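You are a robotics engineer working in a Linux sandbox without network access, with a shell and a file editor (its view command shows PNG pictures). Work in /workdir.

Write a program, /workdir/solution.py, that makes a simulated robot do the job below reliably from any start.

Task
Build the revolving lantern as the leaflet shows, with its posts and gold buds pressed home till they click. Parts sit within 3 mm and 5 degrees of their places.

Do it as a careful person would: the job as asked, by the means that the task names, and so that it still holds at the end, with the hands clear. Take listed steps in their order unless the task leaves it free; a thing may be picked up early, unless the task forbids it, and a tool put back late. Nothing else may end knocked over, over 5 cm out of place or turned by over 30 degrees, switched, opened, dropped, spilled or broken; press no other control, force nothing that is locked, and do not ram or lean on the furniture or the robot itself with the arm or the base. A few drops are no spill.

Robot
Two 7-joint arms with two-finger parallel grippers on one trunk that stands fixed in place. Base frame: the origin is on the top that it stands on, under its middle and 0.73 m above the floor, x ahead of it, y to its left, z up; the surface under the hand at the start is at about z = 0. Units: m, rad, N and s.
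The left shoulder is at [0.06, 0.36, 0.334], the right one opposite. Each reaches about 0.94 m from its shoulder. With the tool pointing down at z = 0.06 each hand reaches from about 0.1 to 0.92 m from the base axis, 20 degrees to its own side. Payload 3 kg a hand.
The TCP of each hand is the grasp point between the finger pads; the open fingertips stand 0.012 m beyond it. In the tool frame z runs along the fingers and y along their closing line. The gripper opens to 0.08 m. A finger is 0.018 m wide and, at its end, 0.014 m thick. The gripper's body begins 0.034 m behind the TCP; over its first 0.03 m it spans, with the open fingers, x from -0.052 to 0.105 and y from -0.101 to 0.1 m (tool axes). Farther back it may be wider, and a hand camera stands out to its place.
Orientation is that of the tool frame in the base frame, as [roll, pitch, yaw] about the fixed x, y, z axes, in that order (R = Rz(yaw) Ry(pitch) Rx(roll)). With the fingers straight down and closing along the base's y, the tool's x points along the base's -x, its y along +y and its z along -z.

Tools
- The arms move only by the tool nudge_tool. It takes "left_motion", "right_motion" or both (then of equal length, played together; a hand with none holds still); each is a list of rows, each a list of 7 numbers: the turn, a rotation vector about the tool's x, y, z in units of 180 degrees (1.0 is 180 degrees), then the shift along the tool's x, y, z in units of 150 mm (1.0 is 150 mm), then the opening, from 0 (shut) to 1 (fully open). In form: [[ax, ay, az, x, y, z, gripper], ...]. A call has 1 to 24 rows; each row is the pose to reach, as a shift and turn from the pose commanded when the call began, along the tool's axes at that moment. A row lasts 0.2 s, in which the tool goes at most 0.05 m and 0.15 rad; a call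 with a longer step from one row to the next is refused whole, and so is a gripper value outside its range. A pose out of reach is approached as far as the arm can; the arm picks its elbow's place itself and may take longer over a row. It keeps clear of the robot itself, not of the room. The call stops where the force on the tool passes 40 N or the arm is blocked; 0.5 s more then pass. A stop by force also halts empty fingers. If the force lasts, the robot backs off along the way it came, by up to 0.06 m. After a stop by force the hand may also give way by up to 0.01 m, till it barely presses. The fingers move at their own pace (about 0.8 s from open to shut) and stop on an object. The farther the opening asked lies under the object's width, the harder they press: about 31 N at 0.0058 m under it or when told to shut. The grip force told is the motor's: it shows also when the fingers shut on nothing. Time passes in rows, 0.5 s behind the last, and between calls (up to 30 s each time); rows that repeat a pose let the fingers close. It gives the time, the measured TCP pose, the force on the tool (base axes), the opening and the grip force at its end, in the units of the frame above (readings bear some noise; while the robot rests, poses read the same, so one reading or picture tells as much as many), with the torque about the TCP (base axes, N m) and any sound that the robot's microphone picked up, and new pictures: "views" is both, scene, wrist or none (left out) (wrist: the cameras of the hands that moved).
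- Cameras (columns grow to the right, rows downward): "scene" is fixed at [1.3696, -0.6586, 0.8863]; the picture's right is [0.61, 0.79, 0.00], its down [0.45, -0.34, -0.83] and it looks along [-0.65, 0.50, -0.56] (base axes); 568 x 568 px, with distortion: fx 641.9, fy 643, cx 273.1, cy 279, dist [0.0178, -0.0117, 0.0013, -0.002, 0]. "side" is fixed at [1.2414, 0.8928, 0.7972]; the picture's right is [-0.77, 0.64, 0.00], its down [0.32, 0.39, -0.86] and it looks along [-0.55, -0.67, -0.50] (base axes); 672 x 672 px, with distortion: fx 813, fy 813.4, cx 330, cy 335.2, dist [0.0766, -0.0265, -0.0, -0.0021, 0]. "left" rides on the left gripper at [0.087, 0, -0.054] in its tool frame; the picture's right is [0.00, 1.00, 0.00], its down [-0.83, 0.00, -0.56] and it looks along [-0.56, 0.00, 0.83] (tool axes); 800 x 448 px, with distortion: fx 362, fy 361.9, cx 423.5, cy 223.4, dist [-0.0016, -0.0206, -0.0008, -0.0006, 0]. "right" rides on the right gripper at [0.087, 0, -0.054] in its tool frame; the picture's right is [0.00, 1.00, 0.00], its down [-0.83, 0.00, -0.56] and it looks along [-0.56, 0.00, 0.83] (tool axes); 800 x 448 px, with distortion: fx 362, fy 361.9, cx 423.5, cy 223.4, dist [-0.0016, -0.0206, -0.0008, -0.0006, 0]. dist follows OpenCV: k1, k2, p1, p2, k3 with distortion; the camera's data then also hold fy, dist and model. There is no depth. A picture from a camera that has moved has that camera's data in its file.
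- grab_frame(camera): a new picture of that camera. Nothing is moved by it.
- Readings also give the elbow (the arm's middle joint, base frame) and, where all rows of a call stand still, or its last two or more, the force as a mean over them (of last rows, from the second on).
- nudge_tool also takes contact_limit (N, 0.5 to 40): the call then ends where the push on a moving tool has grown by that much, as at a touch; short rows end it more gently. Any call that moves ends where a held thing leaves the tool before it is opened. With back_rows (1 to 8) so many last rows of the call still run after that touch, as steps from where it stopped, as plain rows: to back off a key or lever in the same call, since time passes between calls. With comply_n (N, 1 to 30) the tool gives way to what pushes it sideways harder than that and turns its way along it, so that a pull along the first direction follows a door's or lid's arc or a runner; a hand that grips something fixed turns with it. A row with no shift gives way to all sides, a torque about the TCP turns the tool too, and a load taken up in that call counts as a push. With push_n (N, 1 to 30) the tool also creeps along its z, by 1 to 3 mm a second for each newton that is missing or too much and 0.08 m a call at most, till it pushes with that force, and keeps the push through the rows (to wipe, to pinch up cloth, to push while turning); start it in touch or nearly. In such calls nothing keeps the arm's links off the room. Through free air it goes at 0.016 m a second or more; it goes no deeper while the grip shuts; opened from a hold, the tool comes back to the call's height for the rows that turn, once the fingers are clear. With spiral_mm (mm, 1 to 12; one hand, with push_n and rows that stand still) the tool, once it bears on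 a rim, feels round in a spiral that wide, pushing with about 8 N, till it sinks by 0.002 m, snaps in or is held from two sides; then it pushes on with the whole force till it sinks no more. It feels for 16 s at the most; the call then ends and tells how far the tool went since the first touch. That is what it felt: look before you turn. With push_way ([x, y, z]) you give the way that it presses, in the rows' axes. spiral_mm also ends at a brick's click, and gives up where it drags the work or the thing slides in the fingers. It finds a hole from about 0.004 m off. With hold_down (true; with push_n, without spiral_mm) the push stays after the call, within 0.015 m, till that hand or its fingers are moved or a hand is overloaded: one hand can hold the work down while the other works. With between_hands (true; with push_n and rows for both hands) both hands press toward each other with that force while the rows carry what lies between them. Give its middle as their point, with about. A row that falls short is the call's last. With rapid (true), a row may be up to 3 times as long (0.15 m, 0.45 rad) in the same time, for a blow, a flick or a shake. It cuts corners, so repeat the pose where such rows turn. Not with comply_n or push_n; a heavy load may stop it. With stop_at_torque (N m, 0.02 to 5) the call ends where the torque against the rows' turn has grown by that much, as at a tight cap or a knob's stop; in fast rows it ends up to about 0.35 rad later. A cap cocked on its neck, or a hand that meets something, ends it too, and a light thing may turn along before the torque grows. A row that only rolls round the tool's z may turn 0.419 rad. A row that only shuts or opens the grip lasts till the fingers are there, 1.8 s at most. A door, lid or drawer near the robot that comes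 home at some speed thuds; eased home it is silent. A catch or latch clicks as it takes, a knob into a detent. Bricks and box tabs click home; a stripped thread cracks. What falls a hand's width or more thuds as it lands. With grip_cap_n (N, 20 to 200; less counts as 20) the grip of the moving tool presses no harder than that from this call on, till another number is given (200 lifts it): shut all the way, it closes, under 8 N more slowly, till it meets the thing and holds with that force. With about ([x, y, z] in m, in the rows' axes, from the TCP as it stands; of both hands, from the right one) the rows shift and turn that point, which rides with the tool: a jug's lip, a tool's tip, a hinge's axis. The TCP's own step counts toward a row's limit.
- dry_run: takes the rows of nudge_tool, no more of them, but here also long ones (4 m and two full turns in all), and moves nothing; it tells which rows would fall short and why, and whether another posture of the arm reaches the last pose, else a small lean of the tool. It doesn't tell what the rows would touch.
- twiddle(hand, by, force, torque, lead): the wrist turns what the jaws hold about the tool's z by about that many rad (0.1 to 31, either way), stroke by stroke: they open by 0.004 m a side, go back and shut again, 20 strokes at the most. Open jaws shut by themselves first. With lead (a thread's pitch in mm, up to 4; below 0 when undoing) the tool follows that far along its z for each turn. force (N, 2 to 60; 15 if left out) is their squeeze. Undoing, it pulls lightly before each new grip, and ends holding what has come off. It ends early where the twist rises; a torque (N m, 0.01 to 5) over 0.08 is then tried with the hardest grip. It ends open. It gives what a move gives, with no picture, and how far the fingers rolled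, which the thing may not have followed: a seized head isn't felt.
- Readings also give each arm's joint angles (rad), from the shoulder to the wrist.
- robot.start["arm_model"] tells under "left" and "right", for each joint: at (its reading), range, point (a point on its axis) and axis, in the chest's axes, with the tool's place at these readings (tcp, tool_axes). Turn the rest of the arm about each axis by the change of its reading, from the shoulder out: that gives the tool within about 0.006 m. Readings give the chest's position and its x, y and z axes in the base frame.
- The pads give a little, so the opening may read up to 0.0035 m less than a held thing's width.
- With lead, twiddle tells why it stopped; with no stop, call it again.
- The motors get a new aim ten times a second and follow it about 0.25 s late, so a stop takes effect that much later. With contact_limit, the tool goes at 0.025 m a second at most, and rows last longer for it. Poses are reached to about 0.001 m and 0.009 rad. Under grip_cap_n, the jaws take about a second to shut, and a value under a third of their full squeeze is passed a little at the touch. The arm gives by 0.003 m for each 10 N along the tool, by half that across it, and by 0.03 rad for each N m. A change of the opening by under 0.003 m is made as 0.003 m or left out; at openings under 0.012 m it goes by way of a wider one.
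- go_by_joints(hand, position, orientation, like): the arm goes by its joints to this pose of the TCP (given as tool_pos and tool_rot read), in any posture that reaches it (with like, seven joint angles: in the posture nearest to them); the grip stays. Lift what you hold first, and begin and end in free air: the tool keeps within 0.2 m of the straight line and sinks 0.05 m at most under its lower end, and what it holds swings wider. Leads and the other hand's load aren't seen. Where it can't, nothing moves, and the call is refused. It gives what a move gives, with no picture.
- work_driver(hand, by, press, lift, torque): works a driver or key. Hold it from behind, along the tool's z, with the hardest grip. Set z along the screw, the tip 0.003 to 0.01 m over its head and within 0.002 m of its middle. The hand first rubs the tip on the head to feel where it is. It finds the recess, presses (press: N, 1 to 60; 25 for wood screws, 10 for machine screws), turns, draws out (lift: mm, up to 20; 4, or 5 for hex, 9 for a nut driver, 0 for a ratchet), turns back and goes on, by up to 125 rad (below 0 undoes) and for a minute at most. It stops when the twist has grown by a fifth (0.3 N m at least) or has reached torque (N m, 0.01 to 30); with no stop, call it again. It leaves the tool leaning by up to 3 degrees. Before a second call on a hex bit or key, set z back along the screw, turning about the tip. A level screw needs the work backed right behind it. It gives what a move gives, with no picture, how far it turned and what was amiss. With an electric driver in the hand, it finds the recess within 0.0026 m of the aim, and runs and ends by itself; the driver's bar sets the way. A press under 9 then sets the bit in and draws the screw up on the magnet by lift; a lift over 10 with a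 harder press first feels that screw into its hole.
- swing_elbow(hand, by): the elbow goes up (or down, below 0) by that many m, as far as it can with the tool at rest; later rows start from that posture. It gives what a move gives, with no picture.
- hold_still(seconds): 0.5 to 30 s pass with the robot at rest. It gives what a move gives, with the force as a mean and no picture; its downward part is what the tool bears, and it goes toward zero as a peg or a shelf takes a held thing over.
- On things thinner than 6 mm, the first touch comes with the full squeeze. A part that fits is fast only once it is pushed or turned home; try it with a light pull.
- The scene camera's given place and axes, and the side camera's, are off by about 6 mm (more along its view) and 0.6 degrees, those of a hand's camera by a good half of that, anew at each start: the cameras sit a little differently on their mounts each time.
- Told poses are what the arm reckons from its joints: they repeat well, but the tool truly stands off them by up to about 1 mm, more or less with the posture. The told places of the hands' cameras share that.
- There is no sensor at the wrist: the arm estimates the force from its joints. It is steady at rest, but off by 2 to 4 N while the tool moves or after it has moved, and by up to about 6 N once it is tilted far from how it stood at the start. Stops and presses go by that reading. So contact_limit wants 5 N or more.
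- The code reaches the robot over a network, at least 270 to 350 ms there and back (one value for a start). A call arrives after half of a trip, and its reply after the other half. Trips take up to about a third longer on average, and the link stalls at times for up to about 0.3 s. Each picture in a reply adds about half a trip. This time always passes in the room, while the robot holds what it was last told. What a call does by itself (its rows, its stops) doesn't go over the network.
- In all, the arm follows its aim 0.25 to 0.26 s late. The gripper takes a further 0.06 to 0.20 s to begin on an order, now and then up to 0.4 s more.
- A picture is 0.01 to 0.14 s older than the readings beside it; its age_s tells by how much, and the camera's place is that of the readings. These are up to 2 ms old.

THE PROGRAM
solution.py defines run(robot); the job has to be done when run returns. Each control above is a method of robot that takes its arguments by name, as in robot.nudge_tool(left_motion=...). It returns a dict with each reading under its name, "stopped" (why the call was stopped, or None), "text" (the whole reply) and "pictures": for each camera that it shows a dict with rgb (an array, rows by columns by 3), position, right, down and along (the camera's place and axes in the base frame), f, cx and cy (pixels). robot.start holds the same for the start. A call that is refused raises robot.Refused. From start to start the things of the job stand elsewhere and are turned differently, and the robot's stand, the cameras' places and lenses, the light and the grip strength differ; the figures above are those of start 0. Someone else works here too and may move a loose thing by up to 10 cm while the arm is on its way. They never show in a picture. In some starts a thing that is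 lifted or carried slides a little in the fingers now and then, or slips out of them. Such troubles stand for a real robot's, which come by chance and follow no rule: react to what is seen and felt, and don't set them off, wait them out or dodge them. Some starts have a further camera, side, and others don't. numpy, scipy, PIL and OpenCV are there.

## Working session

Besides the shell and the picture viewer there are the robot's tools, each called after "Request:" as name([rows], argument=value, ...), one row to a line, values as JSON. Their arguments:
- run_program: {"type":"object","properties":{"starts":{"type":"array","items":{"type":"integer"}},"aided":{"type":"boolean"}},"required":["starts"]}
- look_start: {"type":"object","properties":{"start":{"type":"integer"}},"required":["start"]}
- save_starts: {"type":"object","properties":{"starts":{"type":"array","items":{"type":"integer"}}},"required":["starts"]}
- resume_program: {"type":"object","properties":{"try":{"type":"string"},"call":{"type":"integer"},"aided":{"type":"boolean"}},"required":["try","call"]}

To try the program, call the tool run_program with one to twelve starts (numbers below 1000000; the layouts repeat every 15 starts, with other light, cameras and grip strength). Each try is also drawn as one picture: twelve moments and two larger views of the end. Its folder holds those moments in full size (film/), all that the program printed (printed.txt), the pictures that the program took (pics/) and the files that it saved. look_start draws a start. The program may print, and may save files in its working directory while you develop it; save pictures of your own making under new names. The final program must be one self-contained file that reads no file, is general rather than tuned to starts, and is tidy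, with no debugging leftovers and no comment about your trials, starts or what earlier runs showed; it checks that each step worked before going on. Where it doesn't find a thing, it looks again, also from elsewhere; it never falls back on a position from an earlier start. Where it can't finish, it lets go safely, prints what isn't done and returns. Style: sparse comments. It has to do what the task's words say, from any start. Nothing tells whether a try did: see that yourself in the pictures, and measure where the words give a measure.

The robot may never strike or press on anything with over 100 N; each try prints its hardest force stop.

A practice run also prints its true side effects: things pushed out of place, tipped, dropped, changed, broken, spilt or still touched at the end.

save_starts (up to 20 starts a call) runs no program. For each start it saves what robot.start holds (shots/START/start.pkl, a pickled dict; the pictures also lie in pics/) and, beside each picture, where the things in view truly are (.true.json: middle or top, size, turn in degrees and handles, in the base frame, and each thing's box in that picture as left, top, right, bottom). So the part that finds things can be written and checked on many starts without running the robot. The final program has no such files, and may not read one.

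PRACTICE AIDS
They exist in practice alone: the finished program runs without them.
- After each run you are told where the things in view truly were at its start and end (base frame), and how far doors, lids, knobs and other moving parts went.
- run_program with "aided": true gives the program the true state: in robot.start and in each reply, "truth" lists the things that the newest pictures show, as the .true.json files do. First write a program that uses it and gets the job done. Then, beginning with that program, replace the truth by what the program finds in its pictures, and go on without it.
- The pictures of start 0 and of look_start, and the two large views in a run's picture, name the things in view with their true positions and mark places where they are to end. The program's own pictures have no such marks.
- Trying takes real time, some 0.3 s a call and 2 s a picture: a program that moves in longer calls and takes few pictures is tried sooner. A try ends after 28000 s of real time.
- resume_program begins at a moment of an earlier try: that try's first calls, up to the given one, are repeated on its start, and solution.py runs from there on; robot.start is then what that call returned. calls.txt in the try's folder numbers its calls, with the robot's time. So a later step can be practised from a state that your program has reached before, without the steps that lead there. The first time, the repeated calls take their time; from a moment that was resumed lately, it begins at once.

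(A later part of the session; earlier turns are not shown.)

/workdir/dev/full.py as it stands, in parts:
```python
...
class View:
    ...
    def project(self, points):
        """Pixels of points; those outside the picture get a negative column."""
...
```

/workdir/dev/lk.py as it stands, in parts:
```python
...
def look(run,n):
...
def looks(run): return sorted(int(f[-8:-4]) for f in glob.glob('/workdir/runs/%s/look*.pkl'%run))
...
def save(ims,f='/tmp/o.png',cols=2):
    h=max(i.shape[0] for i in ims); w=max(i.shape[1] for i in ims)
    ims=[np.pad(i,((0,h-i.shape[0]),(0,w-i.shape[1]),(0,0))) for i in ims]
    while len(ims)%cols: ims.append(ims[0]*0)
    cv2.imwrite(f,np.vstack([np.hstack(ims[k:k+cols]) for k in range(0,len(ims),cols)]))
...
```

```bash
cd /workdir && sed -n '218,400p' runs/018_start1020/log.txt | grep -vE "track_lantern|lim 10 " | cut -c1-185 | awk 'NR<=22 || NR>=50' | head -100
```

```text
 387  823.8  91.6       nudge_tool left lim 7 pos [404.9  25.6 205.5] F [-2.8 -1.9 -4.5] open 0.0202  []
 388  825.8  91.6       nudge_tool left lim 36 pos [404.6  26.  203.9] F [-6.1  0.3 21.2] open 0.0202  ['heard: snap']
 391  830.1  91.6   insert -> share 0.32 moved [ 0.6 -3.1  1. ] 0.3deg
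 391  830.1  92.6 insert bud left cost 6.0 pick([508.1 152.5  26.6] y164 l0) place([542.5  26.2 204.3] y75 l90)
 398  845.9  92.7   track_part -> share 0.79 moved [ 0.3 -0.2 -0.1] 3.1deg ERR [-0.2 -0.1  0.1] tilt 90.0/90.0
 400  849.4  92.8   ! track_part the bud is not where it was
 400  849.4  92.8   ! insert the bud is not where it was
 400  849.4  92.8 free_hands 
 400  849.4  92.8 search ['bud']
 412  874.9  95.2   search -> [0]
 412  874.9  96.1 insert bud left cost 7.4 pick([349.9 115.2  28.9] y-180 l15) place([541.6  28.6 205.8] y-90 l75)
 413  879.6  96.4   ! cross the left arm has no clear way
 417  889.4  96.4   track_part -> share 0.72 moved [-0.4  0.9 -0.1] 1.8deg ERR [-0.4  0.1  0.1] tilt 90.0/90.0
 423  904.2  96.8   track_part -> share 0.76 moved [ 0.1 -0.8 -1.4] 3.7deg ERR [-0.3 -0.7  0.1] tilt 90.0/90.0
 425  908.3  96.8       nudge_tool left lim 8 pos [349.5 115.1  28.2] F [-1.9 -1.5 -0.1] open 0.034  []
 428  913.0  96.9   track_load -> slip [-3.5  0.5  4.5] [-0.1 -0.3 -0. ] open 20.2 ERR [-2.7 -0.3 -4.6] tilt 89.7/90.0 foot [-110.5  161.6   38.4]
 433  923.0  98.3   track_load -> slip [-2.3  0.5  2.2] [-0.  -0.3 -0. ] open 20.2 ERR [ 0.5 -1.9  1.4] tilt 0.3/0.0 foot [ 67.3  65.5 184.7]
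 435  927.2  99.6   track_load -> slip [-2.3  0.1 -0. ] [-0.  -0.3 -0. ] open 20.2 ERR [ 0.5 -0.   2.2] tilt 0.4/1.0 foot [ 68.3  70.7 171.2]
 438  932.3 101.0   track_load -> slip [-1.3 -0.  -0.9] [ 0.  -0.2 -0. ] open 20.2 ERR [0.1 1.3 1.3] tilt 0.4/1.0 foot [ 67.8  69.3 170.2]
 441  937.5 102.4   track_load -> slip [-0.5  0.  -1.4] [ 0.  -0.1 -0. ] open 20.2 ERR [-0.5  2.2  1.1] tilt 0.3/1.0 foot [ 67.5  69.  170.1]
 444  942.5 103.7   track_load -> slip [ 0.1 -0.  -2.1] [0. 0. 0.] open 20.2 ERR [-0.5  2.5  0.1] tilt 0.2/1.0 foot [ 68.4  68.3 171. ]
 445  946.6 103.7       nudge_tool left lim 7 pos [542.9  25.2 217.5] F [-1.6 -2.3 -3.3] open 0.0202 stopped in row 8 (left hand): the force on the tool changed by as much as was asked;
 515 1071.2 129.7       nudge_tool left lim 7 pos [544.1  25.3 217.4] F [-3.9 -3.7 -3.2] open 0.0202 stopped in row 7 (left hand): the force on the tool changed by as much as was asked;
 517 1073.7 130.9   track_load -> slip [ 1.5  0.  -3.6] [ 0.   0.6 -0. ] open 20.2 ERR [ 0.   4.1 -0.9] tilt 0.1/1.0 foot [ 69.8  69.7 180.2]
 519 1077.7 132.2   track_load -> slip [ 1.4  0.  -3.5] [ 0.   0.6 -0. ] open 20.2 ERR [ 0.5  4.4 -0.9] tilt 0.4/1.0 foot [ 68.1  68.2 171.2]
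 522 1083.9 132.2       nudge_tool left lim 7 pos [544.2  21.8 217.4] F [-3.6 -3.1 -2.1] open 0.0202 stopped in row 7 (left hand): the force on the tool changed by as much as was asked;
 524 1086.4 133.4   track_load -> slip [ 1.4  0.1 -3.5] [-0.   0.6  0. ] open 20.2 ERR [ 0.1  4.4 -0.5] tilt 0.4/1.0 foot [ 69.8  65.8 180.8]
 526 1090.4 134.5   track_load -> slip [ 1.5 -0.  -3.6] [ 0.   0.7 -0. ] open 20.2 ERR [-0.   4.8 -0.2] tilt 0.3/1.0 foot [ 67.7  68.5 171.6]
 529 1096.6 134.5       nudge_tool left lim 7 pos [541.4  21.6 217.3] F [-2.  -2.3 -2.2] open 0.0202 stopped in row 8 (left hand): the force on the tool changed by as much as was asked;
 530 1098.0 134.5   ! insert the bud does not go in
 530 1098.0 134.5 free_hands 
 536 1113.5 134.6       nudge_tool left lim 6 pos [349.5 115.5  28.3] F [-3.3 -2.5  0. ] open 0.0202 stopped in row 18 (left hand): the force on the tool changed by as much as was asked
 538 1116.7 135.5 insert bud left cost 7.8 pick([446.3 135.4  28.9] y-37 l15) place([547.2  25.1 206.2] y30 l75)
 543 1128.4 135.6   track_part -> share 0.74 moved [-0.4  0.8 -0.2] 2.7deg ERR [-0.   1.2  0.1] tilt 90.0/90.0
 545 1131.8 135.7   track_part -> share 0.68 moved [ 0.  -0.  -0.3] 3.1deg ERR [0.  1.1 0.1] tilt 90.0/90.0
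 547 1135.5 135.7       nudge_tool left lim 8 pos [442.8 137.3  42.3] F [-2.7 -1.1 -0.7] open 0.0342 stopped in row 7 (left hand): the arm was blocked (forearm on something outside); th
 548 1137.2 135.7   ! insert the fingers met something at the bud
 548 1137.2 135.7 free_hands 
 548 1137.2 136.5 insert bud left cost 7.9 pick([609.5 175.6  29.1] y-45 l0) place([546.4  26.5 204.6] y-135 l90)
 553 1145.8 136.6   track_part -> share 0.75 moved [-0.3  1.1 -0.1] 3.7deg ERR [0.3 0.6 0.1] tilt 90.0/90.0
 555 1149.2 136.7   track_part -> share 0.70 moved [ 0.  -0.6 -0.9] 4.6deg ERR [ 0.4 -0.   0.1] tilt 90.0/90.0
 557 1153.3 136.7       nudge_tool left lim 8 pos [608.9 175.5  28.7] F [-1.2 -1.9  0.9] open 0.0342  []
 560 1158.2 136.8   track_load -> slip [0.1 0.3 0.7] [-0.   0.1  0. ] open 20.2 ERR [ 0.5  0.6 -0.3] tilt 90.1/90.0 foot [126.3 232.3  43.3]
 565 1168.8 138.0   track_load -> slip [-0.9  0.4  1.4] [-0. -0.  0.] open 20.2 ERR [-0.5 -0.6  0.8] tilt 0.1/0.0 foot [ 67.7  66.7 184.1]
 567 1172.9 139.2   track_load -> slip [-1.1 -0.   0.9] [-0. -0.  0.] open 20.2 ERR [-0.3 -0.2  1.3] tilt 0.5/1.0 foot [ 67.8  67.9 171.6]
 568 1177.3 139.2       nudge_tool left lim 7 pos [546.6  27.6 205.2] F [-3.2 -2.  -1.2] open 0.0202  []
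 569 1179.3 139.2       nudge_tool left lim 36 pos [546.5  28.  203.6] F [-4.3  1.1 24.6] open 0.0202  ['heard: snap']
 572 1183.7 139.2   insert -> share 0.16 moved [0.8 1.  1. ] 0.1deg
 572 1183.7 140.7 shift bud left cost 7.4 pick([350.2 115.5  28.9] y-179 l15) place([473.8  26.2 205. ] y-90 l75)
 573 1186.3 140.9   ! cross the left arm has no clear way
 573 1186.3 141.1   ! cross the left arm has no clear way
 573 1186.3 141.2   ! cross the left arm has no clear way
 578 1196.9 141.3   track_part -> share 0.76 moved [-0.  -0.2 -0.1] 1.4deg ERR [ 0.2 -0.7  0.1] tilt 90.0/90.0
 580 1201.3 141.3   track_part -> share 0.78 moved [ 0.2  0.1 -0.6] 4.0deg ERR [ 0.5 -0.6  0.1] tilt 90.0/90.0
 582 1205.4 141.4       nudge_tool left lim 8 pos [350.2 115.1  28.9] F [-2.3 -1.9  0.6] open 0.0342  []
 585 1210.3 141.4   track_load -> slip [-3.7  0.4  3.4] [-0.1 -0.3 -0. ] open 20.2 ERR [-2.4 -0.7 -4.3] tilt 89.6/90.0 foot [-110.3  162.3   38.7]
 590 1220.4 141.6   track_load -> slip [-3.7  0.3  2.9] [-0.  -0.4 -0. ] open 20.2 ERR [ 0.6 -3.5  2. ] tilt 0.7/0.0 foot [  0.6  61.9 190.1]
 592 1226.3 141.6       nudge_tool left lim 6 pos [473.   29.7 204.8] F [-2.7 -2.6 -2.3] open 0.0202 stopped in row 19 (left hand): the force on the tool changed by as much as was asked
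 594 1229.5 142.4 insert bud right cost 5.3 pick([473.4  20.1 205. ] y90 l0) place([ 542.7 -113.2  206.2] y90 l0)
 595 1231.5 142.4 park left
 600 1241.3 142.5   track_part -> share 0.45 moved [-0.6  4.   0.1] 1.9deg ERR [-0.2  0.1  0. ] tilt 0.0/0.0
 602 1244.8 142.6   track_part -> share 0.43 moved [0.1 0.2 0.2] 7.6deg ERR [-0.1  0.2  0.9] tilt 5.6/0.0
 604 1248.9 142.6       nudge_tool right lim 8 pos [472.8  24.3 205.6] F [1.1 1.8 2. ] open 0.036  []
 607 1253.7 142.7   track_load -> slip [ 0.1 -0.3  1.2] [-0. -0. -0.] open 20.2 ERR [-0.1 -0.  -0.3] tilt 5.7/2.0 foot [ -0.4  70.8 209.9]
 610 1261.1 144.0   track_load -> slip [ 0.7 -0.1  0.5] [ 0. -0. -0.] open 20.2 ERR [ 0.  -0.7  0.5] tilt 0.4/5.0 foot [ 68.1 -69.6 182.5]
 612 1265.2 145.3   track_load -> slip [ 1.2 -0.1  0.2] [ 0. -0. -0.] open 20.2 ERR [-0.3 -1.4  0.4] tilt 0.3/5.0 foot [ 68.2 -68.  171.4]
 613 1269.6 145.4       nudge_tool right lim 7 pos [ 542.4 -111.4  208.1] F [1.3 4.3 1.5] open 0.0202  []
 614 1271.7 145.4       nudge_tool right lim 36 pos [ 542.4 -111.7  205.9] F [-1.9  3.2 17.6] open 0.02  ['heard: snap']
 617 1275.9 145.4   insert -> share 0.51 moved [-0.1  1.3  7. ] 0.0deg
 617 1275.9 146.4 shift bud left cost 7.4 pick([446.  136.2  28.9] y-36 l15) place([473.6  26.9 204.7] y90 l75)
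 621 1284.1 146.4   track_part -> share 0.73 moved [-0.4  0.3 -0.2] 1.5deg ERR [-0.3  1.4  0.1] tilt 90.0/90.0
 623 1287.7 146.5   track_part -> share 0.68 moved [ 0.3 -0.5 -0.6] 3.4deg ERR [-0.   0.9  0.1] tilt 90.0/90.0
 625 1291.7 146.5       nudge_tool left lim 8 pos [444.6 137.8  37.2] F [-3.4 -2.7 -0.6] open 0.0342 stopped in row 8 (left hand): the arm was blocked (forearm on something outside); th
 626 1293.7 146.5   ! shift the fingers met something at the bud
 626 1293.7 146.5 free_hands 
 626 1293.7 147.4 shift bud left cost 7.7 pick([445.9 135.9  28.9] y143 l15) place([473.6  26.9 204.7] y-90 l75)
 627 1295.6 147.4   ! cross the left arm has no clear way
 627 1295.6 147.5   ! cross the left arm has no clear way
 627 1295.6 147.5   ! cross the left arm has no clear way
 627 1295.6 147.5 park right
 631 1306.1 147.6   track_part -> share 0.75 moved [ 0.1 -1.4 -0.1] 0.6deg ERR [ 0.  -0.5  0.1] tilt 90.0/90.0
 633 1310.5 147.7   track_part -> share 0.76 moved [ 0.1 -0.1 -0.2] 2.5deg ERR [ 0.2 -0.7  0.1] tilt 90.0/90.0
 635 1314.7 147.7       nudge_tool left lim 8 pos [446.1 134.5  29. ] F [-1.9 -3.1  0.2] open 0.0342  []
 638 1319.6 147.8   track_load -> slip [-0.2  0.5  0.3] [-0.  0. -0.] open 20.2 ERR [ 0.  -0.1  0.3] tilt 89.8/90.0 foot [-14.7 170.4  43. ]
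 643 1328.8 148.0   track_load -> slip [-0.3  0.4  0.4] [-0.  0. -0.] open 20.2 ERR [ 1.   0.2 -0.1] tilt 0.3/0.0 foot [  0.2  65.  190.2]
 645 1334.8 148.0       nudge_tool left lim 6 pos [472.7  27.5 204.7] F [-2.8 -2.2 -3. ] open 0.0202 stopped in row 20 (left hand): the force on the tool changed by as much as was asked
 647 1338.1 148.7 insert bud right cost 5.0 pick([473.1  21.1 205. ] y90 l0) place([ 406.4 -113.3  206.3] y90 l0)
 648 1339.8 148.7 park left
 654 1351.2 148.8   track_part -> share 0.45 moved [-0.3 -0.1 -0.1] 2.2deg ERR [-0.2  0.1  0. ] tilt 0.0/0.0
 656 1354.7 148.9   track_part -> share 0.40 moved [0.  0.1 0.4] 10.0deg ERR [-0.1  0.1  1.2] tilt 8.1/0.0
 658 1358.8 148.9       nudge_tool right lim 8 pos [473.2  20.6 205.7] F [-0.1  2.9  1.7] open 0.036  []
```

```bash
cd /workdir/dev && cat > t31.py <<'E'
from lk import *
ims=[]
for run,lo,hi in (('018_start1033',114,135),('020_start1035',100,120)):
    for n in [n for n in looks(run) if lo<n<=hi][:5]:
        sc,V,held,tr=look(run,n)
        P=[t for t in tr if 'post' in t['name'] and t['tilt']>30]
        if not P: continue
        uv=V[0].project(np.array(P[0]['centre'])); print(run,n,P[0],uv)
        u,v=np.clip(uv,(130,130),(670,318)).astype(int)
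        ims.append(cv2.resize(V[0].rgb[v-130:v+130,u-130:u+130,::-1],None,fx=1.4,fy=1.4,interpolation=cv2.INTER_CUBIC))
save(ims,cols=4)
E
python3 t31.py | cut -c1-200
```

```text
018_start1033 119 {'name': 'lantern post', 'centre': [0.349, 0.159, 0.02], 'size': [0.016, 0.016, 0.176], 'yaw': 168.0, 'tilt': 90, 'foot_top_z': [0.012, 0.028]} [503.06 198.65]
018_start1033 121 {'name': 'lantern post', 'centre': [0.349, 0.159, 0.02], 'size': [0.016, 0.016, 0.176], 'yaw': 168.0, 'tilt': 90, 'foot_top_z': [0.012, 0.028]} [472.9  121.62]
018_start1033 123 {'name': 'lantern post', 'centre': [0.349, 0.159, 0.02], 'size': [0.016, 0.016, 0.176], 'yaw': 168.0, 'tilt': 90, 'foot_top_z': [0.012, 0.028]} [387.25 113.36]
018_start1033 125 {'name': 'lantern post', 'centre': [0.349, 0.159, 0.02], 'size': [0.016, 0.016, 0.176], 'yaw': 168.0, 'tilt': 90, 'foot_top_z': [0.012, 0.028]} [343.43 183.5 ]
018_start1033 127 {'name': 'lantern post', 'centre': [0.349, 0.159, 0.02], 'size': [0.016, 0.016, 0.176], 'yaw': 168.0, 'tilt': 90, 'foot_top_z': [0.012, 0.028]} [378.98 251.84]
```

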